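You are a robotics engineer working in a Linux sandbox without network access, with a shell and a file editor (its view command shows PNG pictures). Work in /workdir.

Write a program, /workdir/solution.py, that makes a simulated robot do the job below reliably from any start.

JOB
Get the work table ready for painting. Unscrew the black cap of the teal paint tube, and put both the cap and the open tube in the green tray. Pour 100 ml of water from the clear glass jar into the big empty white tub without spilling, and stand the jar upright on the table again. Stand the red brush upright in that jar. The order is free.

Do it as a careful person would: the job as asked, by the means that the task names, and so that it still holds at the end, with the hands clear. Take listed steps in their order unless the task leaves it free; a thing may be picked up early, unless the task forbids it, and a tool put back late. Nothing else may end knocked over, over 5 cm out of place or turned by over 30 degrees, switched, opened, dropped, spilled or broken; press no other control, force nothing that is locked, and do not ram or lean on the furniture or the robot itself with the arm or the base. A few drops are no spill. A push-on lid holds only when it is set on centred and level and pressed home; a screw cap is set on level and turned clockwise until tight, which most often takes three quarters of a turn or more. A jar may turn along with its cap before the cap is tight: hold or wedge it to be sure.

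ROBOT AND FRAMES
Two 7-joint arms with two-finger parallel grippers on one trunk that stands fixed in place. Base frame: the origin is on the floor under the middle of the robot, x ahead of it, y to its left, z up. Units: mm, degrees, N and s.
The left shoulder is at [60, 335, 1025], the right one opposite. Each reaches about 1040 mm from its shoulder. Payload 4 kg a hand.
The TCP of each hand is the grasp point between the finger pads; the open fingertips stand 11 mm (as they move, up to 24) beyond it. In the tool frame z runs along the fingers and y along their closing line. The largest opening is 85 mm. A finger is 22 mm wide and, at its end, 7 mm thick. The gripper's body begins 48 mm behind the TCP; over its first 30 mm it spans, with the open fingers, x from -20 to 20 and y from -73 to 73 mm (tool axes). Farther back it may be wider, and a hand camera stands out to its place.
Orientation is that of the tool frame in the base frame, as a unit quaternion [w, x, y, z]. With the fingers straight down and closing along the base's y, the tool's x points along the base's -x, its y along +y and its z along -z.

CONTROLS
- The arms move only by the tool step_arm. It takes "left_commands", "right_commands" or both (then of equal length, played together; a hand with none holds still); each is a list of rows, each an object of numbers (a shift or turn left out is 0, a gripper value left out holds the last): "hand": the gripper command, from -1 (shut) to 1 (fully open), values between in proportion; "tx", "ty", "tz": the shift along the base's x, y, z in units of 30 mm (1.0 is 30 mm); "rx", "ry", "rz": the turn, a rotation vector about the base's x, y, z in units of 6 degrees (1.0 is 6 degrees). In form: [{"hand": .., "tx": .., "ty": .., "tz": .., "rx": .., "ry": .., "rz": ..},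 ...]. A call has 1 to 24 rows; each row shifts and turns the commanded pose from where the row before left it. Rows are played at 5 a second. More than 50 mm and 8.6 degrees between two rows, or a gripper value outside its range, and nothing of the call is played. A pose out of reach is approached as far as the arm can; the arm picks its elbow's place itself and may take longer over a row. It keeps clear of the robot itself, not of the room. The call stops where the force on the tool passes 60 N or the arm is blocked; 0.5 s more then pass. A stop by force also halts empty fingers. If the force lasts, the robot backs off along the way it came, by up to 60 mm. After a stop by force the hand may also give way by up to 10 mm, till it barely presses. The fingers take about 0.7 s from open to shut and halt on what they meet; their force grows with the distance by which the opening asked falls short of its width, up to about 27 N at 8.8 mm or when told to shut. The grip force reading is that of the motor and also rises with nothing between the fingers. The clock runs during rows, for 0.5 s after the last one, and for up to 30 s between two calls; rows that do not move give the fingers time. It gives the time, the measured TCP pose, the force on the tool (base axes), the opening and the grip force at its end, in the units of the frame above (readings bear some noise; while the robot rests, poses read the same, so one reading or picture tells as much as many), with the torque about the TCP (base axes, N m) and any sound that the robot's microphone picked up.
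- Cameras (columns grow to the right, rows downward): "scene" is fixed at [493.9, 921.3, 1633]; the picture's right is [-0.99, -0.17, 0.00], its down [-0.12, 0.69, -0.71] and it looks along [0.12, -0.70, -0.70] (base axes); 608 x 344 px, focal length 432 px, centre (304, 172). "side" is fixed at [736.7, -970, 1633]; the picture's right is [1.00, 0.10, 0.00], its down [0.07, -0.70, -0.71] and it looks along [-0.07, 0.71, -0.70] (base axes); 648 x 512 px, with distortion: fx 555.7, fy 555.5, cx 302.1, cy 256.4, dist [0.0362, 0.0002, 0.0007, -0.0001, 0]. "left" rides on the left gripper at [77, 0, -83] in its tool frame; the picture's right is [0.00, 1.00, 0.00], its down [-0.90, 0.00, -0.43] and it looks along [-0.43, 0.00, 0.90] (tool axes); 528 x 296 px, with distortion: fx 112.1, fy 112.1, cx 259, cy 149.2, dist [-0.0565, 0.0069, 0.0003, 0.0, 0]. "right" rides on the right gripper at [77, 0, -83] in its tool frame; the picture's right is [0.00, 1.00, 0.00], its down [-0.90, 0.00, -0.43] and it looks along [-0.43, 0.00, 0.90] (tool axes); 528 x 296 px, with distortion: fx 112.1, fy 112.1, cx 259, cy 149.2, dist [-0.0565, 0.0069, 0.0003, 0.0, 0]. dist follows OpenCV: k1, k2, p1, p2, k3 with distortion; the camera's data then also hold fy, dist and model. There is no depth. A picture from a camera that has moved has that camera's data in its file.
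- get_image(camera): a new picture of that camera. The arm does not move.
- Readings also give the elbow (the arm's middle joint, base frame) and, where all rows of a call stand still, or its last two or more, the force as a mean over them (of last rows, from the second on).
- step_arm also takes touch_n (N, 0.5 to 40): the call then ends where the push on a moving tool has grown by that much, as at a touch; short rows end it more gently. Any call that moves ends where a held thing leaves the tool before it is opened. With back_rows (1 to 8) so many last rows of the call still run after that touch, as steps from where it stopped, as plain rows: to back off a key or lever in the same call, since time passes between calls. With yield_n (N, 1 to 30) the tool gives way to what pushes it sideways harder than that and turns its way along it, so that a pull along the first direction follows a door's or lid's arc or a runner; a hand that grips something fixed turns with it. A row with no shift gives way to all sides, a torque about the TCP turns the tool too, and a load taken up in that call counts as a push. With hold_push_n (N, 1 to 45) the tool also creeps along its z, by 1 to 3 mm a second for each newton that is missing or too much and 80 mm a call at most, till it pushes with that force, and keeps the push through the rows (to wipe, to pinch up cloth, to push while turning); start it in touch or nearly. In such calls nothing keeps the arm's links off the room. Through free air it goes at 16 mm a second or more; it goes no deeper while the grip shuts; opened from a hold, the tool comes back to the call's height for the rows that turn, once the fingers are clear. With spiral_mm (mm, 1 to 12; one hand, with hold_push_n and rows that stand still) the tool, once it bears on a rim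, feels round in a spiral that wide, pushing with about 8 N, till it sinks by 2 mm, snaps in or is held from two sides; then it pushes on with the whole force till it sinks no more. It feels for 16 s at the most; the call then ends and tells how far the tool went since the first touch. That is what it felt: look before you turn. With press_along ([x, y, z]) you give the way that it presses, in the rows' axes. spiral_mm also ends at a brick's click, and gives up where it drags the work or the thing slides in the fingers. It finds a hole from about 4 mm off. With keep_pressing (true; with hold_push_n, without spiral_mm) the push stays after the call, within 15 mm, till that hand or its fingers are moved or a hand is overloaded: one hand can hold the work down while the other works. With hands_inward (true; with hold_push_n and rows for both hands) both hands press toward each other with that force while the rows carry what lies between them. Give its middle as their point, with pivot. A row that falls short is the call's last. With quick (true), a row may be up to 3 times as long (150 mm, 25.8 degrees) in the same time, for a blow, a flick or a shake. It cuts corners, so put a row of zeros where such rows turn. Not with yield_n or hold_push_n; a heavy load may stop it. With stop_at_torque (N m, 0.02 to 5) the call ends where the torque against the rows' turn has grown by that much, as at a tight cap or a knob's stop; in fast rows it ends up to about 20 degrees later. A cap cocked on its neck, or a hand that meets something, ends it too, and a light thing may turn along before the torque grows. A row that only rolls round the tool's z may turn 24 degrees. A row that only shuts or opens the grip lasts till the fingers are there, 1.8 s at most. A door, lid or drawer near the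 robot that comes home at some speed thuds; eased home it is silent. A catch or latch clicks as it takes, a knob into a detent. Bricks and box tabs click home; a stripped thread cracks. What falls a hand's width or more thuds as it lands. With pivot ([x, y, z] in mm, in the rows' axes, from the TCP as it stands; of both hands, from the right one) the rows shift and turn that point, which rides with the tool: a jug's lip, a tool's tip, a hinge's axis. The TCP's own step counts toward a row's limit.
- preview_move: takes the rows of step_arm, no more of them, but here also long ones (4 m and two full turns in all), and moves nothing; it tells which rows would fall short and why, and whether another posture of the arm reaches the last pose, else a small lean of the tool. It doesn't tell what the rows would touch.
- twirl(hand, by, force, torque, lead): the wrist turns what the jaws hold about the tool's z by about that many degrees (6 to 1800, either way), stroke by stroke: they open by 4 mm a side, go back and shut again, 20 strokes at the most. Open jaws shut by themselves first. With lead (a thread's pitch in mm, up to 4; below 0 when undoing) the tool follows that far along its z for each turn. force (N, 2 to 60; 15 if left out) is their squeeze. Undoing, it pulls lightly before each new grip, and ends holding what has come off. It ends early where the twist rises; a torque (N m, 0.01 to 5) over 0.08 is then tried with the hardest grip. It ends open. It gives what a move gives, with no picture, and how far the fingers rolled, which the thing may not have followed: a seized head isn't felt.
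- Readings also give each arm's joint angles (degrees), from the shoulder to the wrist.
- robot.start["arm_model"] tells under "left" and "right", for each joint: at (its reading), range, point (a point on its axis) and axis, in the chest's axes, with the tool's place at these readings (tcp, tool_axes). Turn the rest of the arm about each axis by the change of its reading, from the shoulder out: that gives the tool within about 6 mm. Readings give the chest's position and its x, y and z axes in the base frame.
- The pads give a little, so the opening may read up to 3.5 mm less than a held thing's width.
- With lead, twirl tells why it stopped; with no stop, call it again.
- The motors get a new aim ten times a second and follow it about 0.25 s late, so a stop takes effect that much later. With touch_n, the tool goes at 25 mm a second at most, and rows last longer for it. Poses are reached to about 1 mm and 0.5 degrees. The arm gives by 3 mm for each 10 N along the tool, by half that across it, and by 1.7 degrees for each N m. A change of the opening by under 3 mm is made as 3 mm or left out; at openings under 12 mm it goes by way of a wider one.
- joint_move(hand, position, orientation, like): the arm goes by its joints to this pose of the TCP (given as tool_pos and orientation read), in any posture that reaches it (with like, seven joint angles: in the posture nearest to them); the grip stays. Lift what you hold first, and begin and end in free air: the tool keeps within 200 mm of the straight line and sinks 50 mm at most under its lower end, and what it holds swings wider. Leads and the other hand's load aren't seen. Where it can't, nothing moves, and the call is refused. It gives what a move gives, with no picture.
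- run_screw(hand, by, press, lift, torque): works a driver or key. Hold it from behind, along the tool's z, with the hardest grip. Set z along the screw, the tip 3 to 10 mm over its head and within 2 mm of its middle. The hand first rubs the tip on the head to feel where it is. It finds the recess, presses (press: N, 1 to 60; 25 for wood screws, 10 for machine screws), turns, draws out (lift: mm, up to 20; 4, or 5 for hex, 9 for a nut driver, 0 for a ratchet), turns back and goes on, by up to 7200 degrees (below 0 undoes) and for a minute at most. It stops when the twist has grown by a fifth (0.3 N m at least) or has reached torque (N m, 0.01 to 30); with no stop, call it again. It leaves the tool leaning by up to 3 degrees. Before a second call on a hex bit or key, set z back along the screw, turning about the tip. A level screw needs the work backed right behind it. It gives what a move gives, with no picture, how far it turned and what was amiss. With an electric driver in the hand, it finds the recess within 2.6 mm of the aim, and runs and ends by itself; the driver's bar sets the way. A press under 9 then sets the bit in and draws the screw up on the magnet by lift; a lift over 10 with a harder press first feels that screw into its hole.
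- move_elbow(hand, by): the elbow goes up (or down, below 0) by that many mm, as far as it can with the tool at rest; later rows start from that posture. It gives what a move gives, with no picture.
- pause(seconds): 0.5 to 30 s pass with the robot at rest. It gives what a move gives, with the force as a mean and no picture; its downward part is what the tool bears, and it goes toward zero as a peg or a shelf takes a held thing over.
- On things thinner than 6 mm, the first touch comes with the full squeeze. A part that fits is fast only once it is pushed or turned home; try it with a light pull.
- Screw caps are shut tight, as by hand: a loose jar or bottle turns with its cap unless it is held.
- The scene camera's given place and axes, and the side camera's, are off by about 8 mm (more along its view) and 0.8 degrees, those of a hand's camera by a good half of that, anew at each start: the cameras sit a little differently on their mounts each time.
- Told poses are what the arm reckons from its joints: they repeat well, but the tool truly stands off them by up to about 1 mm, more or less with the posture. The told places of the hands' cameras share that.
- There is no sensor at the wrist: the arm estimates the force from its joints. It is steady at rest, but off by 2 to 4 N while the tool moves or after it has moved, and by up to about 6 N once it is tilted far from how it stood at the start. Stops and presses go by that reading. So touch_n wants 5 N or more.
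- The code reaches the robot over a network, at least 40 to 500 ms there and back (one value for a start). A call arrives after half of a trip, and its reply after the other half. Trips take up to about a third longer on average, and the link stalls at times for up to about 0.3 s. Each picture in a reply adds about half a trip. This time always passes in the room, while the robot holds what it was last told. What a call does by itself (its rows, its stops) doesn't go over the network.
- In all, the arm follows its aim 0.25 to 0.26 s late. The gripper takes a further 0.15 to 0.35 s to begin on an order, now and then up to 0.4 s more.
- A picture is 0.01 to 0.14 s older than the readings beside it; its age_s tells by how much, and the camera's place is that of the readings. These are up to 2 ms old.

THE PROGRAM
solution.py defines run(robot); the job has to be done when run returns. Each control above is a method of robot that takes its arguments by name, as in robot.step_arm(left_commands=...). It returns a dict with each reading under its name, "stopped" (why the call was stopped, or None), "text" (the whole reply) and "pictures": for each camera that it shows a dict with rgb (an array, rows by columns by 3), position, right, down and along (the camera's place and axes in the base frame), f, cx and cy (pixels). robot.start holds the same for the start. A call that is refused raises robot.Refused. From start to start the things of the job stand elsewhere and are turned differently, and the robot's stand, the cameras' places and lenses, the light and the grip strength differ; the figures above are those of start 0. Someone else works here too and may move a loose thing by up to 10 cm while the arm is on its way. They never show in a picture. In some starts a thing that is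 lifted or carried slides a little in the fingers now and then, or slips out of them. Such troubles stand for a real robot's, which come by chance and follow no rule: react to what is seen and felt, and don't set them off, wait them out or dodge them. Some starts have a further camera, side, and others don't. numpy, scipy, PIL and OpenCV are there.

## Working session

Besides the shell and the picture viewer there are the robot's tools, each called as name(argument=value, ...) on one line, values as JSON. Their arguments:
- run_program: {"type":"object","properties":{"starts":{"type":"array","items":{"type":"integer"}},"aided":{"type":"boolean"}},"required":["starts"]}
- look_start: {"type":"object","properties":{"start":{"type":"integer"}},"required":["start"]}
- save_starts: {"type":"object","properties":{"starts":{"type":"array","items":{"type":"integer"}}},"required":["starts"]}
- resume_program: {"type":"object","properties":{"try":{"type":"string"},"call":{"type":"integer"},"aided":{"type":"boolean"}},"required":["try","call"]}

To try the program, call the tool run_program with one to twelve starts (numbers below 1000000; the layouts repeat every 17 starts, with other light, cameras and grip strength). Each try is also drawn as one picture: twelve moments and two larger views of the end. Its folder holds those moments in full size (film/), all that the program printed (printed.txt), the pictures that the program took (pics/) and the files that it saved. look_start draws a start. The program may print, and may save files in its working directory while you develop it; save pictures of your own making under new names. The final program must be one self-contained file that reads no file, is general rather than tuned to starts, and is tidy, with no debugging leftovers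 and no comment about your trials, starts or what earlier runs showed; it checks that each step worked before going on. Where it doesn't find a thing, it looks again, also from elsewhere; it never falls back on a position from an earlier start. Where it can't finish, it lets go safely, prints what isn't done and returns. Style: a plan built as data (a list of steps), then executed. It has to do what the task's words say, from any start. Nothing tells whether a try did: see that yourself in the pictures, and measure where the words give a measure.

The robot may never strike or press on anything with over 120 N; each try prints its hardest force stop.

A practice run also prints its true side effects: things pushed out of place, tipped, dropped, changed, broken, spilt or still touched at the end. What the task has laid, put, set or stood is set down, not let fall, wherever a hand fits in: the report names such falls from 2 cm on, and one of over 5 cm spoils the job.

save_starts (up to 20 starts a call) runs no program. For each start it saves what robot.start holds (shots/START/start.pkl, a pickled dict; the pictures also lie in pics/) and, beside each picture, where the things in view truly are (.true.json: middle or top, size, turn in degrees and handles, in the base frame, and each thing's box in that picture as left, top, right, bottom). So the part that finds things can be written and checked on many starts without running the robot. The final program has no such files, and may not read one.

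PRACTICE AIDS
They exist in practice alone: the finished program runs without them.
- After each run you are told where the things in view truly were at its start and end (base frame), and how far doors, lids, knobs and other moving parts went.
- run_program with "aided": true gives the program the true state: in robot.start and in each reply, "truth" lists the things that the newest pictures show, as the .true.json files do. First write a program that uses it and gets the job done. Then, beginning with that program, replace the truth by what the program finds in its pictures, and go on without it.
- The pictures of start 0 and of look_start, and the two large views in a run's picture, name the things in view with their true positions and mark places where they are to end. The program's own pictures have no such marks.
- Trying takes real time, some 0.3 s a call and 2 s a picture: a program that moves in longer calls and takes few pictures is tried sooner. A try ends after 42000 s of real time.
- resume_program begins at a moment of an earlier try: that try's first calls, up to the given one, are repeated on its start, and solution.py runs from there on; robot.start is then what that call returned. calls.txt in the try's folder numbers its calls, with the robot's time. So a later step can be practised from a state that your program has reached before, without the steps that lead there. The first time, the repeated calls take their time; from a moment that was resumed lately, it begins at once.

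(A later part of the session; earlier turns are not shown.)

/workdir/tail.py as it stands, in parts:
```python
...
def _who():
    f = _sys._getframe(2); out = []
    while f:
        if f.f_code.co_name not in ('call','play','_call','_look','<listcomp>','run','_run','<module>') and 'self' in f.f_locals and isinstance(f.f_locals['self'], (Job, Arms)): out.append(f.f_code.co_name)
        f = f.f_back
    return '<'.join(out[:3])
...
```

run_program(starts=[40,48,49,50,51,52,53,54,55,56,57,58], aided=true)

```text
start 40: the program ran to its end; ended at 206 s after 98 calls; force stops 0; side effects: tube teal/cap is still touched; picture: runs/010_start40/film.png
truly, at the start (base frame, mm): paint tube middle [587.0, -77.0, 754.0], turned 90.0 degrees; letter tray middle [780.0, -260.0, 757.0], turned 90.0 degrees; rinsing jar middle [571.0, 166.0, 790.0], turned -1.0 degrees; mixing tub middle [546.0, 357.0, 819.0], turned 173.0 degrees; work table top [800.0, 50.0, 740.0], turned 0.0 degrees; flat brush middle [871.0, 120.0, 855.0], turned 110.0 degrees; tube cap middle [640.0, -23.0, 760.0], turned 90.0 degrees; yellow paint pot lid middle [715.0, -30.0, 789.0], turned -90.0 degrees; yellow paint pot middle [715.0, -30.0, 766.0], turned -90.0 degrees
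truly, at the end (base frame, mm): paint tube middle [587.0, -77.0, 754.0], turned 89.0 degrees; letter tray middle [780.0, -260.0, 757.0], turned 90.0 degrees; rinsing jar middle [571.0, 166.0, 790.0], turned -1.0 degrees; mixing tub middle [546.0, 357.0, 819.0], turned 173.0 degrees; work table top [800.0, 50.0, 740.0], turned 0.0 degrees; flat brush middle [871.0, 120.0, 855.0], turned 110.0 degrees; tube cap middle [465.0, 425.0, 992.0], turned -173.0 degrees; sponge middle [735.0, 370.0, 756.0]; varnish pot lid middle [745.0, 260.0, 789.0], turned -90.0 degrees; fan plug middle [775.0, 595.0, 784.0], turned 0.0 degrees; varnish pot middle [745.0, 260.0, 766.0], turned -90.0 degrees; gesso pot lid middle [710.0, 158.0, 789.0], turned -90.0 degrees; yellow paint pot lid middle [715.0, -30.0, 789.0], turned -90.0 degrees; gesso pot middle [710.0, 158.0, 766.0], turned -90.0 degrees
truly, parts that move: small spray bottle trigger turns from 0 (shut) to 20 (open) degrees: -0 at the start, -0 to -0 on the way, -0 at the end
Setback in 'unscrew the cap': joint_move was refused: it found no way there; nothing moved.
Setback in 'unscrew the cap': joint_move was refused: it found no way there; nothing moved.
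Setback in 'unscrew the cap': joint_move was refused: it found no way there; nothing moved.
While clearing the left hand: the left hand fell short (None).
Setback in 'pour the water': the left hand fell short (None).
Setback in 'pour the water': joint_move was refused: it found no way there; nothing moved.
Setback in 'pour the water': joint_move was refused: it found no way there; nothing moved.
While clearing the left hand: the left hand fell short (None).
Setback in 'stand the brush in the jar': the right hand fell short (None).
Setback in 'stand the brush in the jar': joint_move was refused: it found no way there; nothing moved.
Setback in 'stand the brush in the jar': joint_move was refused: it found no way there; nothing moved.
While clearing the left hand: the left hand fell short (None).
Not done: unscrew the cap; put the open tube in the tray; put the cap in the tray; pour the water; stand the jar on the table; make sure of the 100 ml; stand the brush in the jar.

start 48: the program ran to its end; ended at 195 s after 98 calls; force stops 0; side effects: tube teal/cap is still touched; picture: runs/010_start48/film.png
truly, at the start (base frame, mm): paint tube middle [587.0, -77.0, 754.0], turned 90.0 degrees; letter tray middle [734.0, -356.0, 757.0], turned -90.0 degrees; rinsing jar middle [447.0, 158.0, 790.0], turned 37.0 degrees; mixing tub middle [502.0, 377.0, 819.0], turned 155.0 degrees; work table top [800.0, 50.0, 740.0], turned 0.0 degrees; flat brush middle [871.0, 120.0, 855.0], turned 110.0 degrees
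truly, at the end (base frame, mm): paint tube middle [587.0, -79.0, 754.0], turned 89.0 degrees; letter tray middle [734.0, -356.0, 757.0], turned -90.0 degrees; rinsing jar middle [447.0, 158.0, 790.0], turned 37.0 degrees; mixing tub middle [502.0, 377.0, 819.0], turned 155.0 degrees; work table top [800.0, 50.0, 740.0], turned 0.0 degrees; flat brush middle [871.0, 120.0, 855.0], turned 110.0 degrees; tube cap middle [446.0, 446.0, 993.0], turned -169.0 degrees; sponge middle [735.0, 370.0, 756.0]; varnish pot lid middle [745.0, 260.0, 789.0], turned -90.0 degrees; fan plug middle [775.0, 595.0, 784.0], turned 0.0 degrees; varnish pot middle [745.0, 260.0, 766.0], turned -90.0 degrees; yellow paint pot lid middle [715.0, -30.0, 789.0], turned -90.0 degrees
truly, parts that move: small spray bottle trigger turns from 0 (shut) to 20 (open) degrees: -0 at the start, -0 to -0 on the way, -0 at the end
Setback in 'unscrew the cap': joint_move was refused: it found no way there; nothing moved.
Setback in 'unscrew the cap': joint_move was refused: it found no way there; nothing moved.
Setback in 'unscrew the cap': joint_move was refused: it found no way there; nothing moved.
While clearing the left hand: the left hand fell short (None).
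Setback in 'pour the water': the left hand fell short (None).
Setback in 'pour the water': joint_move was refused: it found no way there; nothing moved.
Setback in 'pour the water': joint_move was refused: it found no way there; nothing moved.
While clearing the left hand: the left hand fell short (None).
Setback in 'stand the brush in the jar': the right hand fell short (None).
Setback in 'stand the brush in the jar': joint_move was refused: it found no way there; nothing moved.
Setback in 'stand the brush in the jar': joint_move was refused: it found no way there; nothing moved.
While clearing the left hand: the left hand fell short (None).
Not done: unscrew the cap; put the open tube in the tray; put the cap in the tray; pour the water; stand the jar on the table; make sure of the 100 ml; stand the brush in the jar.

start 49: the program ran to its end; ended at 274 s after 121 calls; force stops 0; side effects: none; picture: runs/010_start49/film.png
truly, at the start (base frame, mm): paint tube middle [587.0, -127.0, 754.0], turned 90.0 degrees; letter tray middle [763.0, -375.0, 757.0], turned -87.0 degrees; rinsing jar middle [491.0, 35.0, 790.0], turned 14.0 degrees; mixing tub middle [505.0, 364.0, 819.0], turned -9.0 degrees; work table top [800.0, 0.0, 740.0], turned 0.0 degrees; flat brush middle [871.0, 70.0, 855.0], turned 110.0 degrees
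truly, at the end (base frame, mm): paint tube middle [588.0, -127.0, 754.0], turned 91.0 degrees; letter tray middle [763.0, -375.0, 757.0], turned -87.0 degrees; rinsing jar middle [526.0, 37.0, 790.0], turned 18.0 degrees; mixing tub middle [505.0, 364.0, 819.0], turned -9.0 degrees; work table top [800.0, 0.0, 740.0], turned 0.0 degrees; flat brush middle [537.0, 6.0, 851.0], turned 62.0 degrees; tube cap middle [658.0, 135.0, 752.0], turned 165.0 degrees; gesso pot lid middle [710.0, 108.0, 789.0], turned -90.0 degrees; yellow paint pot lid middle [715.0, -80.0, 789.0], turned -90.0 degrees; varnish pot lid middle [745.0, 210.0, 789.0], turned -90.0 degrees; gesso pot middle [710.0, 108.0, 766.0], turned -90.0 degrees; yellow paint pot middle [715.0, -80.0, 766.0], turned -90.0 degrees; varnish pot middle [745.0, 210.0, 766.0], turned -90.0 degrees; sponge middle [735.0, 320.0, 756.0]; green paint pot lid middle [750.0, 12.0, 789.0], turned -90.0 degrees; green paint pot middle [750.0, 12.0, 766.0], turned -90.0 degrees
truly, parts that move: small spray bottle trigger turns from 0 (shut) to 20 (open) degrees: -0 at the start, -0 to -0 on the way, -0 at the end
Setback in 'unscrew the cap': joint_move was refused: it found no way there; nothing moved.
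Setback in 'unscrew the cap': joint_move was refused: it found no way there; nothing moved.
Setback in 'unscrew the cap': joint_move was refused: it found no way there; nothing moved.
While clearing the left hand: the left hand fell short (None).
Setback in 'pour the water': the left hand fell short (stopped in row 5 (left hand): the held thing left the tool; the commanded pose is now the measured one).
The cap is out of the left hand.
The jar has given 98 ml.
Not done: unscrew the cap; put the open tube in the tray; put the cap in the tray.

start 50: the program ran to its end; ended at 246 s after 124 calls; force stops 0; side effects: none; picture: runs/010_start50/film.png
truly, at the start (base frame, mm): paint tube middle [587.0, -77.0, 754.0], turned 90.0 degrees; letter tray middle [679.0, -382.0, 757.0], turned -91.0 degrees; rinsing jar middle [552.0, 233.0, 790.0], turned 118.0 degrees; mixing tub middle [496.0, 474.0, 819.0], turned -39.0 degrees; work table top [800.0, 50.0, 740.0], turned 0.0 degrees; flat brush middle [871.0, 120.0, 855.0], turned 110.0 degrees; gesso pot lid middle [710.0, 158.0, 789.0], turned -90.0 degrees; tube cap middle [640.0, -23.0, 760.0], turned 90.0 degrees
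truly, at the end (base frame, mm): paint tube middle [679.0, -412.0, 758.0], turned 89.0 degrees; letter tray middle [679.0, -382.0, 757.0], turned -91.0 degrees; rinsing jar middle [588.0, 233.0, 790.0], turned 118.0 degrees; mixing tub middle [496.0, 474.0, 819.0], turned -39.0 degrees; work table top [800.0, 50.0, 740.0], turned 0.0 degrees; flat brush middle [605.0, 204.0, 850.0], turned 51.0 degrees; gesso pot lid middle [710.0, 158.0, 789.0], turned -90.0 degrees; tube cap middle [603.0, -370.0, 763.0], turned -90.0 degrees; gesso pot middle [710.0, 158.0, 766.0], turned -90.0 degrees; varnish pot lid middle [745.0, 260.0, 789.0], turned -90.0 degrees; yellow paint pot lid middle [715.0, -30.0, 789.0], turned -90.0 degrees; green paint pot lid middle [750.0, 62.0, 789.0], turned -90.0 degrees; varnish pot middle [745.0, 260.0, 766.0], turned -90.0 degrees; yellow paint pot middle [715.0, -30.0, 766.0], turned -90.0 degrees; green paint pot middle [750.0, 62.0, 766.0], turned -90.0 degrees; sponge middle [735.0, 370.0, 756.0]
truly, parts that move: small spray bottle trigger turns from 0 (shut) to 20 (open) degrees: -0 at the start, -0 to -0 on the way, -0 at the end; softbox switch turns from -9 (shut) to 9 (open) degrees: 9 at the start, 9 to 9 on the way, 9 at the end
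Setback in 'unscrew the cap': the cap is not in the left hand.
The cap is out of the left hand.
The cap has moved.
The jar has given 99 ml.
The job is done.

start 51: the program ran to its end; ended at 240 s after 123 calls; force stops 0; side effects: none; picture: runs/010_start51/film.png
truly, at the start (base frame, mm): paint tube middle [637.0, -127.0, 754.0], turned 90.0 degrees; letter tray middle [830.0, -310.0, 757.0], turned 90.0 degrees; rinsing jar middle [639.0, 29.0, 790.0], turned 139.0 degrees; mixing tub middle [586.0, 449.0, 819.0], turned -42.0 degrees; work table top [850.0, 0.0, 740.0], turned 0.0 degrees; flat brush middle [921.0, 70.0, 855.0], turned 110.0 degrees
truly, at the end (base frame, mm): paint tube middle [831.0, -357.0, 758.0], turned 75.0 degrees; letter tray middle [830.0, -310.0, 757.0], turned 90.0 degrees; rinsing jar middle [675.0, 29.0, 790.0], turned 139.0 degrees; mixing tub middle [586.0, 449.0, 819.0], turned -42.0 degrees; work table top [850.0, 0.0, 740.0], turned 0.0 degrees; flat brush middle [688.0, 4.0, 835.0], turned 27.0 degrees; gesso pot lid middle [760.0, 108.0, 789.0], turned -90.0 degrees; yellow paint pot lid middle [765.0, -80.0, 789.0], turned -90.0 degrees; varnish pot lid middle [795.0, 210.0, 789.0], turned -90.0 degrees; gesso pot middle [760.0, 108.0, 766.0], turned -90.0 degrees; tube cap middle [758.0, -287.0, 756.0], turned 2.0 degrees; yellow paint pot middle [765.0, -80.0, 766.0], turned -90.0 degrees; varnish pot middle [795.0, 210.0, 766.0], turned -90.0 degrees; sponge middle [785.0, 320.0, 756.0]; green paint pot lid middle [800.0, 12.0, 789.0], turned -90.0 degrees
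truly, parts that move: small spray bottle trigger turns from 0 (shut) to 20 (open) degrees: -0 at the start, -0 to -0 on the way, -0 at the end; softbox switch turns from -9 (shut) to 9 (open) degrees: 9 at the start, 9 to 9 on the way, 9 at the end
Setback in 'unscrew the cap': the cap is not in the left hand.
The cap is out of the left hand.
The jar has given 104 ml.
The job is done.

start 52: the program ran to its end; ended at 177 s after 98 calls; force stops 0; side effects: tube teal/cap is still touched; picture: runs/010_start52/film.png
truly, at the start (base frame, mm): paint tube middle [587.0, -127.0, 754.0], turned 90.0 degrees; letter tray middle [780.0, -310.0, 757.0], turned 90.0 degrees; rinsing jar middle [586.0, 105.0, 790.0], turned 121.0 degrees; mixing tub middle [549.0, 371.0, 819.0], turned -61.0 degrees; work table top [800.0, 0.0, 740.0], turned 0.0 degrees; flat brush middle [871.0, 70.0, 855.0], turned 110.0 degrees
truly, at the end (base frame, mm): paint tube middle [588.0, -127.0, 754.0], turned 90.0 degrees; letter tray middle [780.0, -310.0, 757.0], turned 90.0 degrees; rinsing jar middle [586.0, 105.0, 790.0], turned 121.0 degrees; mixing tub middle [540.0, 395.0, 819.0], turned -55.0 degrees; work table top [800.0, 0.0, 740.0], turned 0.0 degrees; flat brush middle [871.0, 70.0, 855.0], turned 110.0 degrees; tube cap middle [436.0, 441.0, 1005.0], turned -160.0 degrees; yellow paint pot lid middle [715.0, -80.0, 789.0], turned -90.0 degrees; sponge middle [735.0, 320.0, 756.0]; fan plug middle [775.0, 545.0, 784.0], turned 0.0 degrees; lid middle [760.0, 705.0, 893.0], turned -40.0 degrees; yellow paint pot middle [715.0, -80.0, 766.0], turned -90.0 degrees; varnish pot lid middle [745.0, 210.0, 789.0], turned -90.0 degrees; texture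 paste jar middle [780.0, 715.0, 1102.0], turned 0.0 degrees
truly, parts that move: small spray bottle trigger turns from 0 (shut) to 20 (open) degrees: -0 at the start, -0 to -0 on the way, -0 at the end
Setback in 'unscrew the cap': joint_move was refused: it found no way there; nothing moved.
Setback in 'unscrew the cap': joint_move was refused: it found no way there; nothing moved.
Setback in 'unscrew the cap': joint_move was refused: it found no way there; nothing moved.
While clearing the left hand: the left hand fell short (None).
Setback in 'pour the water': the left hand fell short (None).
Setback in 'pour the water': joint_move was refused: it found no way there; nothing moved.
Setback in 'pour the water': joint_move was refused: it found no way there; nothing moved.
While clearing the left hand: the left hand fell short (None).
Setback in 'stand the brush in the jar': the right hand fell short (None).
Setback in 'stand the brush in the jar': joint_move was refused: it found no way there; nothing moved.
Setback in 'stand the brush in the jar': joint_move was refused: it found no way there; nothing moved.
While clearing the left hand: the left hand fell short (None).
Not done: unscrew the cap; put the open tube in the tray; put the cap in the tray; pour the water; stand the jar on the table; make sure of the 100 ml; stand the brush in the jar.

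start 53: the program ran to its end; ended at 190 s after 98 calls; force stops 0; side effects: tube teal/cap is still touched; picture: runs/010_start53/film.png
truly, at the start (base frame, mm): paint tube middle [587.0, -127.0, 754.0], turned 90.0 degrees; letter tray middle [720.0, -381.0, 757.0], turned -174.0 degrees; rinsing jar middle [598.0, 27.0, 790.0], turned 143.0 degrees; mixing tub middle [509.0, 223.0, 819.0], turned 93.0 degrees; work table top [800.0, 0.0, 740.0], turned 0.0 degrees; flat brush middle [871.0, 70.0, 855.0], turned 110.0 degrees
truly, at the end (base frame, mm): paint tube middle [588.0, -127.0, 754.0], turned 89.0 degrees; letter tray middle [720.0, -381.0, 757.0], turned -174.0 degrees; rinsing jar middle [598.0, 27.0, 790.0], turned 143.0 degrees; mixing tub middle [509.0, 223.0, 819.0], turned 93.0 degrees; work table top [800.0, 0.0, 740.0], turned 0.0 degrees; flat brush middle [871.0, 70.0, 855.0], turned 110.0 degrees; tube cap middle [454.0, 445.0, 993.0], turned -172.0 degrees; fan plug middle [775.0, 545.0, 784.0], turned 0.0 degrees; sponge middle [735.0, 320.0, 756.0]; yellow paint pot lid middle [715.0, -80.0, 789.0], turned -90.0 degrees; yellow paint pot middle [715.0, -80.0, 766.0], turned -90.0 degrees; varnish pot lid middle [745.0, 210.0, 789.0], turned -90.0 degrees
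truly, parts that move: small spray bottle trigger turns from 0 (shut) to 20 (open) degrees: -0 at the start, -0 to -0 on the way, -0 at the end
Setback in 'unscrew the cap': joint_move was refused: it found no way there; nothing moved.
Setback in 'unscrew the cap': joint_move was refused: it found no way there; nothing moved.
Setback in 'unscrew the cap': joint_move was refused: it found no way there; nothing moved.
While clearing the left hand: the left hand fell short (None).
Setback in 'pour the water': the left hand fell short (None).
Setback in 'pour the water': joint_move was refused: it found no way there; nothing moved.
Setback in 'pour the water': joint_move was refused: it found no way there; nothing moved.
While clearing the left hand: the left hand fell short (None).
Setback in 'stand the brush in the jar': the right hand fell short (None).
Setback in 'stand the brush in the jar': joint_move was refused: it found no way there; nothing moved.
Setback in 'stand the brush in the jar': joint_move was refused: it found no way there; nothing moved.
While clearing the left hand: the left hand fell short (None).
Not done: unscrew the cap; put the open tube in the tray; put the cap in the tray; pour the water; stand the jar on the table; make sure of the 100 ml; stand the brush in the jar.

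start 54: the program ran to its end; ended at 183 s after 98 calls; force stops 0; side effects: tube teal/cap is still touched; picture: runs/010_start54/film.png
truly, at the start (base frame, mm): paint tube middle [537.0, -177.0, 754.0], turned 90.0 degrees; letter tray middle [602.0, -429.0, 757.0], turned 170.0 degrees; rinsing jar middle [394.0, -48.0, 790.0], turned -169.0 degrees; mixing tub middle [438.0, 331.0, 819.0], turned -100.0 degrees; work table top [750.0, -50.0, 740.0], turned 0.0 degrees; flat brush middle [821.0, 20.0, 855.0], turned 110.0 degrees
truly, at the end (base frame, mm): paint tube middle [538.0, -178.0, 754.0], turned 89.0 degrees; letter tray middle [602.0, -429.0, 757.0], turned 170.0 degrees; rinsing jar middle [394.0, -48.0, 790.0], turned -169.0 degrees; mixing tub middle [437.0, 322.0, 819.0], turned -101.0 degrees; work table top [750.0, -50.0, 740.0], turned 0.0 degrees; flat brush middle [821.0, 20.0, 855.0], turned 110.0 degrees; tube cap middle [447.0, 442.0, 967.0], turned -171.0 degrees; fan plug middle [725.0, 495.0, 784.0], turned 0.0 degrees; lid middle [710.0, 655.0, 893.0], turned -40.0 degrees; yellow paint pot lid middle [665.0, -130.0, 789.0], turned -90.0 degrees; sponge middle [685.0, 270.0, 756.0]; texture paste jar middle [730.0, 665.0, 1102.0], turned 0.0 degrees; yellow paint pot middle [665.0, -130.0, 766.0], turned -90.0 degrees; paint bottle middle [710.0, 655.0, 799.0], turned -40.0 degrees; jar lid middle [730.0, 665.0, 1140.0], turned 0.0 degrees; lid middle [772.0, 685.0, 863.0], turned -48.0 degrees
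truly, parts that move: small spray bottle trigger turns from 0 (shut) to 20 (open) degrees: -0 at the start, -0 to -0 on the way, -0 at the end
Setback in 'unscrew the cap': joint_move was refused: it found no way there; nothing moved.
Setback in 'unscrew the cap': joint_move was refused: it found no way there; nothing moved.
Setback in 'unscrew the cap': joint_move was refused: it found no way there; nothing moved.
While clearing the left hand: the left hand fell short (None).
Setback in 'pour the water': the left hand fell short (None).
Setback in 'pour the water': joint_move was refused: it found no way there; nothing moved.
Setback in 'pour the water': joint_move was refused: it found no way there; nothing moved.
While clearing the left hand: the left hand fell short (None).
Setback in 'stand the brush in the jar': the right hand fell short (None).
Setback in 'stand the brush in the jar': joint_move was refused: it found no way there; nothing moved.
Setback in 'stand the brush in the jar': joint_move was refused: it found no way there; nothing moved.
While clearing the left hand: the left hand fell short (None).
Not done: unscrew the cap; put the open tube in the tray; put the cap in the tray; pour the water; stand the jar on the table; make sure of the 100 ml; stand the brush in the jar.

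start 55: the program ran to its end; ended at 211 s after 98 calls; force stops 0; side effects: tube teal/cap is still touched; picture: runs/010_start55/film.png
truly, at the start (base frame, mm): paint tube middle [537.0, -77.0, 754.0], turned 90.0 degrees; letter tray middle [583.0, -356.0, 757.0], turned -154.0 degrees; rinsing jar middle [393.0, 131.0, 790.0], turned -57.0 degrees; mixing tub middle [457.0, 330.0, 819.0], turned -126.0 degrees; work table top [750.0, 50.0, 740.0], turned 0.0 degrees; flat brush middle [821.0, 120.0, 855.0], turned 110.0 degrees
truly, at the end (base frame, mm): paint tube middle [537.0, -76.0, 754.0], turned 90.0 degrees; letter tray middle [583.0, -356.0, 757.0], turned -154.0 degrees; rinsing jar middle [393.0, 131.0, 790.0], turned -57.0 degrees; mixing tub middle [457.0, 330.0, 819.0], turned -126.0 degrees; work table top [750.0, 50.0, 740.0], turned 0.0 degrees; flat brush middle [821.0, 120.0, 855.0], turned 110.0 degrees; tube cap middle [441.0, 426.0, 1036.0], turned -178.0 degrees; sponge middle [685.0, 370.0, 756.0]; varnish pot lid middle [695.0, 260.0, 789.0], turned -90.0 degrees; fan plug middle [725.0, 595.0, 784.0], turned 0.0 degrees; varnish pot middle [695.0, 260.0, 766.0], turned -90.0 degrees; yellow paint pot lid middle [665.0, -30.0, 789.0], turned -90.0 degrees; small spray bottle trigger middle [830.0, 324.0, 920.0], turned to -0.0 degrees (shut 0.0, open 20.0); gesso pot lid middle [660.0, 158.0, 789.0], turned -90.0 degrees; yellow paint pot middle [665.0, -30.0, 766.0], turned -90.0 degrees
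truly, parts that move: small spray bottle trigger turns from 0 (shut) to 20 (open) degrees: -0 at the start, -0 to -0 on the way, -0 at the end
Setback in 'unscrew the cap': joint_move was refused: it found no way there; nothing moved.
Setback in 'unscrew the cap': joint_move was refused: it found no way there; nothing moved.
Setback in 'unscrew the cap': joint_move was refused: it found no way there; nothing moved.
While clearing the left hand: the left hand fell short (None).
Setback in 'pour the water': the left hand fell short (None).
Setback in 'pour the water': joint_move was refused: it found no way there; nothing moved.
Setback in 'pour the water': joint_move was refused: it found no way there; nothing moved.
While clearing the left hand: the left hand fell short (None).
Setback in 'stand the brush in the jar': the right hand fell short (None).
Setback in 'stand the brush in the jar': joint_move was refused: it found no way there; nothing moved.
Setback in 'stand the brush in the jar': joint_move was refused: it found no way there; nothing moved.
While clearing the left hand: the left hand fell short (None).
Not done: unscrew the cap; put the open tube in the tray; put the cap in the tray; pour the water; stand the jar on the table; make sure of the 100 ml; stand the brush in the jar.

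start 56: the program ran to its end; ended at 194 s after 108 calls; force stops 0; side effects: tube teal/cap is still touched; picture: runs/010_start56/film.png
truly, at the start (base frame, mm): paint tube middle [587.0, -127.0, 754.0], turned 90.0 degrees; letter tray middle [716.0, -448.0, 757.0], turned -169.0 degrees; rinsing jar middle [553.0, 78.0, 790.0], turned 23.0 degrees; mixing tub middle [520.0, 421.0, 819.0], turned 126.0 degrees; work table top [800.0, 0.0, 740.0], turned 0.0 degrees; flat brush middle [871.0, 70.0, 855.0], turned 110.0 degrees
truly, at the end (base frame, mm): paint tube middle [587.0, -126.0, 754.0], turned 90.0 degrees; letter tray middle [716.0, -448.0, 757.0], turned -169.0 degrees; rinsing jar middle [553.0, 78.0, 790.0], turned 23.0 degrees; mixing tub middle [518.0, 439.0, 819.0], turned 124.0 degrees; work table top [800.0, 0.0, 740.0], turned 0.0 degrees; flat brush middle [871.0, 70.0, 855.0], turned 110.0 degrees; tube cap middle [472.0, 190.0, 1003.0], turned -89.0 degrees; gesso pot lid middle [710.0, 108.0, 789.0], turned -90.0 degrees; yellow paint pot lid middle [715.0, -80.0, 789.0], turned -90.0 degrees; varnish pot lid middle [745.0, 210.0, 789.0], turned -90.0 degrees; gesso pot middle [710.0, 108.0, 766.0], turned -90.0 degrees; yellow paint pot middle [715.0, -80.0, 766.0], turned -90.0 degrees; varnish pot middle [745.0, 210.0, 766.0], turned -90.0 degrees; sponge middle [735.0, 320.0, 756.0]; green paint pot lid middle [750.0, 12.0, 789.0], turned -90.0 degrees; green paint pot middle [750.0, 12.0, 766.0], turned -90.0 degrees
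truly, parts that move: small spray bottle trigger turns from 0 (shut) to 20 (open) degrees: -0 at the start, -0 to -0 on the way, -0 at the end
Setback in 'unscrew the cap': joint_move was refused: it found no way there; nothing moved.
Setback in 'unscrew the cap': joint_move was refused: it found no way there; nothing moved.
Setback in 'unscrew the cap': joint_move was refused: it found no way there; nothing moved.
While clearing the left hand: the left hand fell short (None).
Setback in 'pour the water': the left hand fell short (None).
Setback in 'pour the water': joint_move was refused: it found no way there; nothing moved.
Setback in 'pour the water': joint_move was refused: it found no way there; nothing moved.
While clearing the left hand: the left hand fell short (None).
Setback in 'stand the brush in the jar': the right hand fell short (None).
Setback in 'stand the brush in the jar': joint_move was refused: it found no way there; nothing moved.
Setback in 'stand the brush in the jar': joint_move was refused: it found no way there; nothing moved.
While clearing the left hand: the left hand fell short (None).
Not done: unscrew the cap; put the open tube in the tray; put the cap in the tray; pour the water; stand the jar on the table; make sure of the 100 ml; stand the brush in the jar.

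start 57: the program ran to its end; ended at 179 s after 98 calls; force stops 0; side effects: tube teal/cap is still touched; picture: runs/010_start57/film.png
truly, at the start (base frame, mm): paint tube middle [587.0, -77.0, 754.0], turned 90.0 degrees; letter tray middle [780.0, -260.0, 757.0], turned 90.0 degrees; rinsing jar middle [571.0, 166.0, 790.0], turned -1.0 degrees; mixing tub middle [546.0, 357.0, 819.0], turned 173.0 degrees; work table top [800.0, 50.0, 740.0], turned 0.0 degrees; flat brush middle [871.0, 120.0, 855.0], turned 110.0 degrees; gesso pot lid middle [710.0, 158.0, 789.0], turned -90.0 degrees
truly, at the end (base frame, mm): paint tube middle [588.0, -78.0, 754.0], turned 90.0 degrees; letter tray middle [780.0, -260.0, 757.0], turned 90.0 degrees; rinsing jar middle [571.0, 166.0, 790.0], turned -1.0 degrees; mixing tub middle [546.0, 357.0, 819.0], turned 173.0 degrees; work table top [800.0, 50.0, 740.0], turned 0.0 degrees; flat brush middle [871.0, 120.0, 855.0], turned 110.0 degrees; tube cap middle [458.0, 433.0, 994.0], turned -170.0 degrees; sponge middle [735.0, 370.0, 756.0]; varnish pot lid middle [745.0, 260.0, 789.0], turned -90.0 degrees; fan plug middle [775.0, 595.0, 784.0], turned 0.0 degrees; varnish pot middle [745.0, 260.0, 766.0], turned -90.0 degrees; gesso pot lid middle [710.0, 158.0, 789.0], turned -90.0 degrees; yellow paint pot lid middle [715.0, -30.0, 789.0], turned -90.0 degrees; small spray bottle trigger middle [880.0, 324.0, 920.0], turned to -0.0 degrees (shut 0.0, open 20.0)
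truly, parts that move: small spray bottle trigger turns from 0 (shut) to 20 (open) degrees: -0 at the start, -0 to -0 on the way, -0 at the end
Setback in 'unscrew the cap': joint_move was refused: it found no way there; nothing moved.
Setback in 'unscrew the cap': joint_move was refused: it found no way there; nothing moved.
Setback in 'unscrew the cap': joint_move was refused: it found no way there; nothing moved.
While clearing the left hand: the left hand fell short (None).
Setback in 'pour the water': the left hand fell short (None).
Setback in 'pour the water': joint_move was refused: it found no way there; nothing moved.
Setback in 'pour the water': joint_move was refused: it found no way there; nothing moved.
While clearing the left hand: the left hand fell short (None).
Setback in 'stand the brush in the jar': the right hand fell short (None).
Setback in 'stand the brush in the jar': joint_move was refused: it found no way there; nothing moved.
Setback in 'stand the brush in the jar': joint_move was refused: it found no way there; nothing moved.
While clearing the left hand: the left hand fell short (None).
Not done: unscrew the cap; put the open tube in the tray; put the cap in the tray; pour the water; stand the jar on the table; make sure of the 100 ml; stand the brush in the jar.

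start 58: the program ran to its end; ended at 180 s after 98 calls; force stops 0; side effects: tube teal/cap is still touched; picture: runs/010_start58/film.png
truly, at the start (base frame, mm): paint tube middle [537.0, -177.0, 754.0], turned 90.0 degrees; letter tray middle [730.0, -360.0, 757.0], turned 90.0 degrees; rinsing jar middle [408.0, 55.0, 790.0], turned 133.0 degrees; mixing tub middle [459.0, 375.0, 819.0], turned 107.0 degrees; work table top [750.0, -50.0, 740.0], turned 0.0 degrees; flat brush middle [821.0, 20.0, 855.0], turned 110.0 degrees; gesso pot lid middle [660.0, 58.0, 789.0], turned -90.0 degrees; varnish pot lid middle [695.0, 160.0, 789.0], turned -90.0 degrees; gesso pot middle [660.0, 58.0, 766.0], turned -90.0 degrees; varnish pot middle [695.0, 160.0, 766.0], turned -90.0 degrees; green paint pot lid middle [700.0, -38.0, 789.0], turned -90.0 degrees; small spray bottle trigger middle [830.0, 224.0, 920.0], turned to -0.0 degrees (shut 0.0, open 20.0)
truly, at the end (base frame, mm): paint tube middle [538.0, -177.0, 754.0], turned 90.0 degrees; letter tray middle [730.0, -360.0, 757.0], turned 90.0 degrees; rinsing jar middle [408.0, 55.0, 790.0], turned 133.0 degrees; mixing tub middle [456.0, 379.0, 819.0], turned 107.0 degrees; work table top [750.0, -50.0, 740.0], turned 0.0 degrees; flat brush middle [821.0, 20.0, 855.0], turned 110.0 degrees; tube cap middle [444.0, 443.0, 980.0], turned -171.0 degrees; fan plug middle [725.0, 495.0, 784.0], turned 0.0 degrees; lid middle [710.0, 655.0, 893.0], turned -40.0 degrees; yellow paint pot lid middle [665.0, -130.0, 789.0], turned -90.0 degrees; texture paste jar middle [730.0, 665.0, 1102.0], turned 0.0 degrees; yellow paint pot middle [665.0, -130.0, 766.0], turned -90.0 degrees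; sponge middle [685.0, 270.0, 756.0]; paint bottle middle [710.0, 655.0, 799.0], turned -40.0 degrees; jar lid middle [730.0, 665.0, 1140.0], turned 0.0 degrees; lid middle [772.0, 685.0, 863.0], turned -48.0 degrees
truly, parts that move: small spray bottle trigger turns from 0 (shut) to 20 (open) degrees: -0 at the start, -0 to -0 on the way, -0 at the end
Setback in 'unscrew the cap': joint_move was refused: it found no way there; nothing moved.
Setback in 'unscrew the cap': joint_move was refused: it found no way there; nothing moved.
Setback in 'unscrew the cap': joint_move was refused: it found no way there; nothing moved.
While clearing the left hand: the left hand fell short (None).
Setback in 'pour the water': the left hand fell short (None).
Setback in 'pour the water': joint_move was refused: it found no way there; nothing moved.
Setback in 'pour the water': joint_move was refused: it found no way there; nothing moved.
While clearing the left hand: the left hand fell short (None).
Setback in 'stand the brush in the jar': the right hand fell short (None).
Setback in 'stand the brush in the jar': joint_move was refused: it found no way there; nothing moved.
Setback in 'stand the brush in the jar': joint_move was refused: it found no way there; nothing moved.
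While clearing the left hand: the left hand fell short (None).
Not done: unscrew the cap; put the open tube in the tray; put the cap in the tray; pour the water; stand the jar on the table; make sure of the 100 ml; stand the brush in the jar.
```

```bash
cd /workdir; sed -n '/grip<grasp<take_tube/,$p' runs/010_start48/log.txt | grep -v " img " | cut -c1-260 | head -48
```

```text
(no output)
```

```bash
cd /workdir && grep -n "joint_move" runs/010_start48/calls.txt | cut -c1-330 | head -12; grep -h "EVENT" runs/010_start*/log.txt | tr '\n' ' '; echo; grep -h "swing" runs/009_start4*/log.txt | grep -E " l\[" | grep -v "w8[0-9]" | cut -c1-150 | head
```

```text
1:1 3.1 s joint_move
2:2 5.1 s joint_move
34:34 82.4 s joint_move
49:49 114.9 s joint_move
55:55 128.3 s joint_move
67:67 150.0 s joint_move
73:73 162.6 s joint_move
85:85 184.0 s joint_move
90:90 194.7 s joint_move
EVENT 0 EVENT 0 EVENT 2 EVENT 1 EVENT 1 EVENT 3 EVENT 2 EVENT 0 EVENT 2 EVENT 0 EVENT 2 EVENT 2 
34 t89.6 joint_move swing<regroup l[ 560  340 1060] w22.1 g0 F[0 0 1] q[ 6 16  9 88 -2 62 -2]  
65 t151.1 joint_move swing<regroup l[ 560  340 1060] w44.1 g0 F[0 0 0] q[ 7 16 10 87 -2 62 -2]  
85 t190.3 joint_move swing<regroup l[ 560  340 1060] w65.9 g0 F[-1  0  1] q[ 7 16 10 88 -2 62 -1]  
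117 t214.1 joint_move swing<regroup l[ 560  340 1060] w66.8 g0 F[ 0 -1  1] q[ 7 16 10 88 -2 62 -2]  
146 t254.4 joint_move swing<regroup l[ 560  340 1061] w66.8 g0 F[1 0 4] q[ 7 16 10 88 -2 62 -2]  
174 t297.1 joint_move swing<regroup l[ 560  340 1060] w22.0 g0 F[1 0 2] q[ 7 16 10 87 -3 62 -2]  
200 t330.5 joint_move swing<let_go_safely l[ 480  520 1049] w66.8 g0 F[2 0 3] q[-46  12  -9  98 -23  58  68]  
164 t285.4 joint_move swing<regroup l[ 560  341 1060] w67.1 g0 F[-1 -2 -1] q[ 7 16 10 88 -2 62 -2]  
193 t327.4 joint_move swing<regroup l[ 560  340 1060] w67.1 g0 F[-1 -1 -1] q[ 7 16 10 88 -2 62 -2]  
222 t367.5 joint_move swing<regroup l[ 560  340 1060] w67.1 g0 F[ 0 -1 -3] q[ 7 16 10 88 -2 62 -2]  
```

```bash
cd /workdir && ls runs/010_start48 | head; grep -v " img " runs/010_start48/log.txt | cut -c1-250 | head -60
```

```text
calls.txt
film
film.png
log.txt
mounts.pk
p004.pkl
p005.pkl
p007.pkl
p008.pkl
p010.pkl
EVENT 0
1 t3.1 joint_move _call2<swing<survey l[ 580  190 1060] w85.1 g0 F[-1  0 -2] q[ 14  32  -1  60   1  88 125]  
2 t5.1 joint_move _call2<swing<survey r[ 580 -190 1060] w85.1 g0 F[-1  1  0] q[ 15  32   0  60   0  88 125]  
3 t6.4 rows3 _call2<move<look_round l[ 580  190 1010] w85.1 g0 F[ 0 -1 -2] q[ 14  33  -2  67   1  80 124] r[ 579 -190 1010] w85.1 g0 F[0 0 0] q[ 15  33  -1  68   0  80 125]  
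6 t10.0 rows11 _call2<move<look_round l[ 520  230 1000] w85.1 g0 F[-1  0 -2] q[-21  30  -5  97 -49  74 125] r[ 520 -230 1000] w85.1 g0 F[-4  3  1] q[-21  30  -5  97 -49  73 125]  
9 t13.4 rows8 _call2<move<look_round l[ 500  180 1000] w85.1 g0 F[ 0 -1 -2] q[ 30  12  21 106 -20  47  42] r[ 500 -180 1000] w85.1 g0 F[0 0 1] q[ 30  12  22 106 -20  46  42]  
12 t16.5 rows8 _call2<move<look_round l[ 540  170 1001] w85.1 g0 F[-1  0 -1] q[ 67  22  53 102  -5  43 -31] r[ 541 -170 1000] w85.1 g0 F[1 0 0] q[ 68  23  55 102  -7  44 -30]  
15 t23.6 rows9 _call2<move<close_in r[578 -86 876] w66.3 g0 F[0 0 1] q[ 19  33   0 102 -26  24  48]  
17 t25.3 rows3 _call2<move<close_in r[599 -64 812] w66.3 g0 F[0 1 1] q[ 19  42  -3  99 -28  18  50]  
19 t28.4 rows10 _call2<feel<grasp r[614 -49 767] w66.0 g0 F[0 0 2] q[ 19  49  -5  96 -28  14  50]  
20 t29.9 rows1 _call2<grip<grasp r[614 -49 767] w37.0 g22 F[-1  0  2] q[ 19  49  -4  95 -28  15  50]  
21 t31.6 rows5 _call2<move<take_tube r[608 -55 906] w37.0 g22 F[ 0  2 -1] q[ 25  34   6  92 -25  33  43]  
22 t34.6 rows11 _call2<move<unscrew_cap l[ 560   70 1024] w56.4 g0 F[-2  0 -3] q[  7  38  15  92 -75  84  41] r[560 -79 936] w37.0 g21 F[-3  2  0] q[-13  42 -28  91 -34  50 105]  
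     find_held_tube [ 558.  -110.5  907. ] h88.8 r24.8 q0.41  0.26s
25 t37.2 rows3 _call2<move<unscrew_cap l[559   4 963] w56.4 g0 F[-2 -1 -2] q[ 13  44  12  95 -81  74  46]  
     find_held_tube [ 558.6 -111.4  908.4] h89.3 r24.2 q0.45  0.27s
28 t40.4 rows8 _call2<feel<unscrew_cap l[560 -32 947] w56.4 g0 F[-1 -2 -3] q[ 16  46  11  95 -86  72  47]  
29 t69.2 twirl _call2<unscrew_cap l[560 -24 951] w37.0 g22 F[-2 -2 -4] q[  13   45    7   95  -82   69 -154] STOP it has come off its thread and is still held ['fingers rolled: -380.0', 'strokes: 3']
30 t70.9 rows5 _call2<move<unscrew_cap l[558  48 985] w37.0 g22 F[-3 -1 -3] q[   6   41    9   95  -76   76 -156]  
31 REFUSED joint_move joint_move was refused: it found no way there; nothing moved
>>> Setback in 'unscrew the cap': joint_move was refused: it found no way there; nothing moved.
32 t72.9 pause _call2<take_note_of_losses<regroup   
33 t74.6 rows5 _call2<lift_clear<regroup l[ 558  103 1011] w37.0 g21 F[-1 -1 -2] q[   1   39   11   94  -72   82 -157]  
34 t76.4 rows5 _call2<lift_clear<regroup r[ 560  -78 1000] w36.3 g21 F[-3  2  0] q[-13  36 -28  86 -33  58  98]  
35 t82.4 joint_move _call2<swing<regroup r[ 560 -340 1060] w36.3 g22 F[ 0  0 -2] q[ 7 16 10 88 -2 62 -2]  
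36 REFUSED joint_move joint_move was refused: it found no way there; nothing moved
>>> Setback in 'unscrew the cap': joint_move was refused: it found no way there; nothing moved.
37 t84.4 pause _call2<take_note_of_losses<regroup   
38 t86.1 rows5 _call2<lift_clear<regroup l[ 557  157 1036] w37.0 g21 F[-3  0 -2] q[  -5   37   12   91  -68   89 -159]  
39 t87.4 rows3 _call2<lift_clear<regroup r[ 560 -340 1060] w36.3 g21 F[ 0  0 -2] q[ 7 16 10 88 -2 62 -2]  
40 REFUSED joint_move joint_move was refused: it found no way there; nothing moved
>>> Setback in 'unscrew the cap': joint_move was refused: it found no way there; nothing moved.
41 t89.4 pause _call2<take_note_of_losses<let_go_safely   
42 t91.1 rows5 _call2<lift_clear<let_go_safely l[ 556  211 1062] w37.0 g22 F[-3 -3 -3] q[ -10   37   14   86  -65   96 -160]  
43 t93.3 rows24 _call2<move<put_back l[ 550  145 1061] w37.0 g21 F[-1 -1 -2] q[  26   32   53  100  -78   93 -175]  ['left hand out of reach, approached as far as the arm can: row 4 (row 4: joint 7 at its end (1 is at the shoulder); short by 8.0 mm a
44 t94.9 rows4 _call2<move<put_back l[550 145 987] w37.0 g22 F[-2  0 -2] q[  23   39   48  105  -82   90 -164]  
>>> While clearing the left hand: the left hand fell short (None).
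45 t96.6 pause _call2<take_note_of_losses<let_go_safely   
46 t97.9 rows3 _call2<lift_clear<let_go_safely r[ 560 -340 1060] w36.3 g22 F[ 0 -1 -2] q[ 7 16 10 88 -2 62 -2]  
47 t103.5 rows24 _call2<move<put_back r[614 -49 817] w36.3 g22 F[-1  1 -1] q[ 15  44 -11  94  -7  20  30]  
48 t105.8 rows8 _call2<feel<set_down r[614 -49 779] w36.3 g22 F[-2  1  0] q[ 15  48 -12  95  -6  15  31]  
49 t108.2 rows10 _call2<feel<set_down r[615 -49 768] w36.3 g22 F[-1  0  2] q[ 15  50 -11  95  -6  14  31] STOP stopped in row 9 (right hand): the force on the tool changed by as much as was asked; the commanded pose now lies on the row's line, as far
50 t109.6 rows1 _call2<grip<open_fingers r[615 -49 768] w58.4 g0 F[-1  0  1] q[ 15  50 -11  95  -6  14  31]  
51 t111.5 rows6 _call2<move<put_back r[584 -80 909] w58.4 g0 F[-1  1  1] q[ 11  32 -13  97  -6  29  30]  
52 t114.9 joint_move _call2<swing<let_go_safely r[ 479 -520 1050] w58.4 g0 F[0 1 0] q[-46  12  -9  98 -23  58  68]  
53 t117.1 rows17 _call2<move<make_way l[ 529  253 1022] w37.0 g22 F[-2  0 -3] q[  28   48   85  111  -85  115 -175]  ['left hand out of reach, approached as far as the arm can: row 5 (row 5: joint 6, 7 at its end (1 is at the shoulder); short by 10.0
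>>> Setback in 'pour the water': the left hand fell short (None).
54 t118.8 pause _call2<take_note_of_losses<regroup   
55 t120.7 rows5 _call2<lift_clear<regroup l[ 509  297 1057] w37.0 g22 F[-1  0 -2] q[  21   41   83  108  -77  115 -175]  
56 t122.2 rows1 _call2<grip<open_fingers r[ 480 -520 1049] w80.5 g0 F[0 1 0] q[-46  12  -9  98 -23  58  67]  
57 t123.9 rows5 _call2<lift_clear<regroup r[ 456 -529 1104] w80.5 g0 F[-1  1  0] q[-48   8  -7  93 -22  68  68]  
58 t128.3 joint_move _call2<swing<regroup r[ 560 -340 1061] w80.5 g0 F[0 0 0] q[ 6 16  9 88 -2 62 -2]  
59 REFUSED joint_move joint_move was refused: it found no way there; nothing moved
>>> Setback in 'pour the water': joint_move was refused: it found no way there; nothing moved.
60 t130.3 pause _call2<take_note_of_losses<regroup   
61 t132.1 rows5 _call2<lift_clear<regroup l[ 489  341 1092] w37.0 g22 F[-2 -1 -1] q[  14   36   82  103  -72  118 -176]  
62 t133.4 rows1 _call2<grip<open_fingers r[ 560 -340 1061] w85.1 g0 F[0 0 0] q[ 6 16  9 88 -2 62 -2]  
63 t135.2 rows5 _call2<lift_clear<regroup r[ 544 -338 1118] w85.1 g0 F[0 0 0] q[ 6 12  9 81 -1 72 -3]  
64 REFUSED joint_move joint_move was refused: it found no way there; nothing moved
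>>> Setback in 'pour the water': joint_move was refused: it found no way there; nothing moved.
```

```bash
cd /workdir && for d in runs/010_start*; do echo $d $(stat -c %y $d/p004.pkl | cut -c12-19) $(stat -c %y $d/log.txt | cut -c12-19) $(stat -c %y $d/film.png | cut -c12-19) $(tail -1 $d/calls.txt); done; for d in runs/009_start* runs/006*; do echo $d $(stat -c %y $d/calls.txt | cut -c12-19) $(stat -c %y $d/film.png | cut -c12-19) $(tail -1 $d/calls.txt); done; nproc; uptime
```

```text
runs/010_start40 18:06:37 18:23:56 00:00:00 90 205.0 s joint_move
runs/010_start48 18:04:20 18:21:27 00:00:00 90 194.7 s joint_move
runs/010_start49 18:06:39 18:26:31 00:00:00 118 273.2 s get_image
runs/010_start50 18:06:35 18:25:06 00:00:00 124 245.9 s get_image
runs/010_start51 18:04:19 18:23:25 00:00:00 123 240.3 s get_image
runs/010_start52 18:04:17 18:19:47 00:00:00 90 176.9 s joint_move
runs/010_start53 18:05:22 18:21:57 00:00:00 90 190.0 s joint_move
runs/010_start54 18:06:39 18:22:41 00:00:00 90 182.4 s joint_move
runs/010_start55 18:05:22 18:23:13 00:00:00 90 210.7 s joint_move
runs/010_start56 18:05:18 18:23:09 00:00:00 101 193.8 s get_image
runs/010_start57 18:05:14 18:21:05 00:00:00 90 178.9 s joint_move
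runs/010_start58 18:04:19 18:20:31 00:00:00 90 179.9 s joint_move
runs/009_start40 00:00:00 00:00:00 245 525.2 s joint_move
runs/009_start41 00:00:00 00:00:00 176 318.3 s joint_move
runs/009_start42 00:00:00 00:00:00 204 338.7 s joint_move
runs/009_start43 00:00:00 00:00:00 151 250.9 s get_image
runs/009_start44 00:00:00 00:00:00 250 409.5 s joint_move
runs/009_start45 00:00:00 00:00:00 237 485.1 s joint_move
runs/009_start46 00:00:00 00:00:00 238 483.8 s joint_move
runs/009_start47 00:00:00 00:00:00 262 398.7 s joint_move
runs/006_start0 00:00:00 00:00:00 119 225.6 s get_image
2
 19:04:34 up  9:30,  0 users,  load average: 0.00, 0.00, 0.00
```

```bash
cd /workdir && sed -i "s/'call','play','_call',/'call','play','_call','_call2',/" tail.py; for s in 51 50; do sed -n '/has given/,/EPILOGUE/p' runs/010_start$s/log.txt | sed 's/_call2<//' | cut -c1-200; done
```

```text
>>> The jar has given 104 ml.
91 t182.5 rows1 grip<open_fingers r[672  25 796] w85.1 g0 F[ 0 -1  1] q[ 13  64  -4 102  41 -57  -6]  
92 t186.2 rows15 move<stand_brush l[ 814  133 1060] w81.7 g0 F[ 3  0 -1] q[  8  36   0  83 -82  16  85] r[ 590 -186  960] w85.1 g0 F[-2 -1  0] q[-16  44   1 101 103 -75 -36]  
93 t187.8 rows5 move<close_in l[899  89 948] w39.5 g0 F[1 0 0] q[ 10  55  -3  67 -92  12  95]  
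94 img left look<look jar[675  29 790]/0
95 img right look<look 
96 t191.0 rows9 feel<grasp l[930  74 926] w39.5 g0 F[1 0 0] q[ 13  61   3  57 -82  15  81]  
97 t192.5 rows1 grip<grasp l[931  73 926] w8.4 g39 F[ 1 -1  0] q[ 13  61   4  57 -82  15  80]  
98 t194.2 rows5 move<stand_brush l[ 948   80 1062] w7.6 g39 F[ 2  0 -1] q[ 19  57  24  42 -62  33  43]  
99 t197.2 rows7 move<stand_brush l[ 678   30 1108] w7.6 g39 F[ 1 -1 -3] q[  52   23   35  106 -140   16  131]  
100 img right look<look brush[ 676   30 1037]/1
     find_held_brush [ 678.9   30.  1143. ] h-23.3 r88.5 q0.86  0.02s
101 t200.6 rows11 move<stand_brush l[691 -16 962] w7.6 g39 F[ 1  0 -1] q[ 17  46  11  81 -80  54 112]  
102 t202.5 rows6 feel<set_down l[690 -14 935] w7.6 g39 F[2 1 1] q[ 17  47  10  82 -82  51 116]  
103 t205.2 rows10 feel<set_down l[691 -15 921] w7.6 g39 F[1 0 0] q[ 16  48   9  83 -83  51 118] STOP stopped in row 10 (left hand): the force on the tool changed by as much as was asked; the commanded
104 t206.4 rows1 grip<open_fingers l[692 -14 921] w30.0 g0 F[1 0 0] q[ 16  49   9  83 -83  51 118]  
105 t208.9 rows5 move<stand_brush l[ 655   78 1011] w30.0 g0 F[ 0 -1  0] q[  9  36  12  89 -74  61 114]  
106 img left look<look brush[688   4 835]/34
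107 img right look<look 
     brush_in_jar [716.9 -59.3 939.3] h-67.4 r55.8 q0.67  0.17s
>>> The job is done.
END t 208.9
EPILOGUE
>>> The jar has given 99 ml.
92 t189.1 rows1 grip<open_fingers r[586 228 798] w85.2 g0 F[ 2 -1  2] q[ 37  66   2  93  34 -52 -14]  
93 t192.7 rows14 move<stand_brush l[ 776  174 1060] w82.8 g0 F[-1  0  2] q[ 13  31  13  83 -54  28  54] r[590 -96 960] w85.2 g0 F[ 2 -1  1] q[  1  43  10 105  90 -74 -34]  
94 t194.7 rows4 move<close_in l[853 138 953] w40.4 g0 F[ 1 -2  0] q[ 12  48   8  72 -60  21  60]  
95 img left look<look jar[588 233 790]/0
96 img right look<look 
97 t197.9 rows9 feel<grasp l[880 123 927] w40.4 g0 F[ 0 -1  1] q[ 14  54   9  65 -59  22  56]  
98 t199.4 rows1 grip<grasp l[880 123 927] w8.4 g45 F[ 0 -1  1] q[ 14  54   9  65 -59  22  56]  
99 t201.1 rows5 move<stand_brush l[ 898  130 1060] w7.6 g45 F[-1 -1  1] q[ 17  50  22  48 -48  42  34]  
100 t203.6 rows8 move<stand_brush l[ 589  120 1109] w7.6 g45 F[ 0 -1  1] q[ 23   6   4 115 -61   6  64]  
101 img right look<look brush[ 589  120 1036]/0
     find_held_brush [ 589.8  119.3 1144. ] h-28.9 r89.9 q0.84  0.02s
102 t207.0 rows11 move<stand_brush l[603 189 964] w7.6 g45 F[0 2 2] q[-14  33 -10  96 -51  52 110]  
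103 t209.0 rows6 feel<set_down l[603 191 936] w7.6 g44 F[ 0 -1  3] q[-16  36 -11  97 -53  50 114]  
104 t211.6 rows10 feel<set_down l[603 189 922] w7.6 g45 F[ 0 -2  3] q[-16  37 -12  98 -54  48 116] STOP stopped in row 10 (left hand): the force on the tool changed by as much as was asked; the comman
105 t213.0 rows1 grip<open_fingers l[603 190 922] w30.0 g0 F[ 0 -2  3] q[-16  37 -12  98 -54  48 116]  
106 t214.9 rows5 move<stand_brush l[ 574  270 1029] w30.0 g0 F[2 0 1] q[-24  27  -8  93 -46  66 108]  
107 img left look<look brush[605 204 850]/14
108 img right look<look 
     brush_in_jar [620.2 185.5 956.5] h-54.4 r76.2 q0.78  0.17s
>>> The job is done.
END t 214.9
EPILOGUE
```

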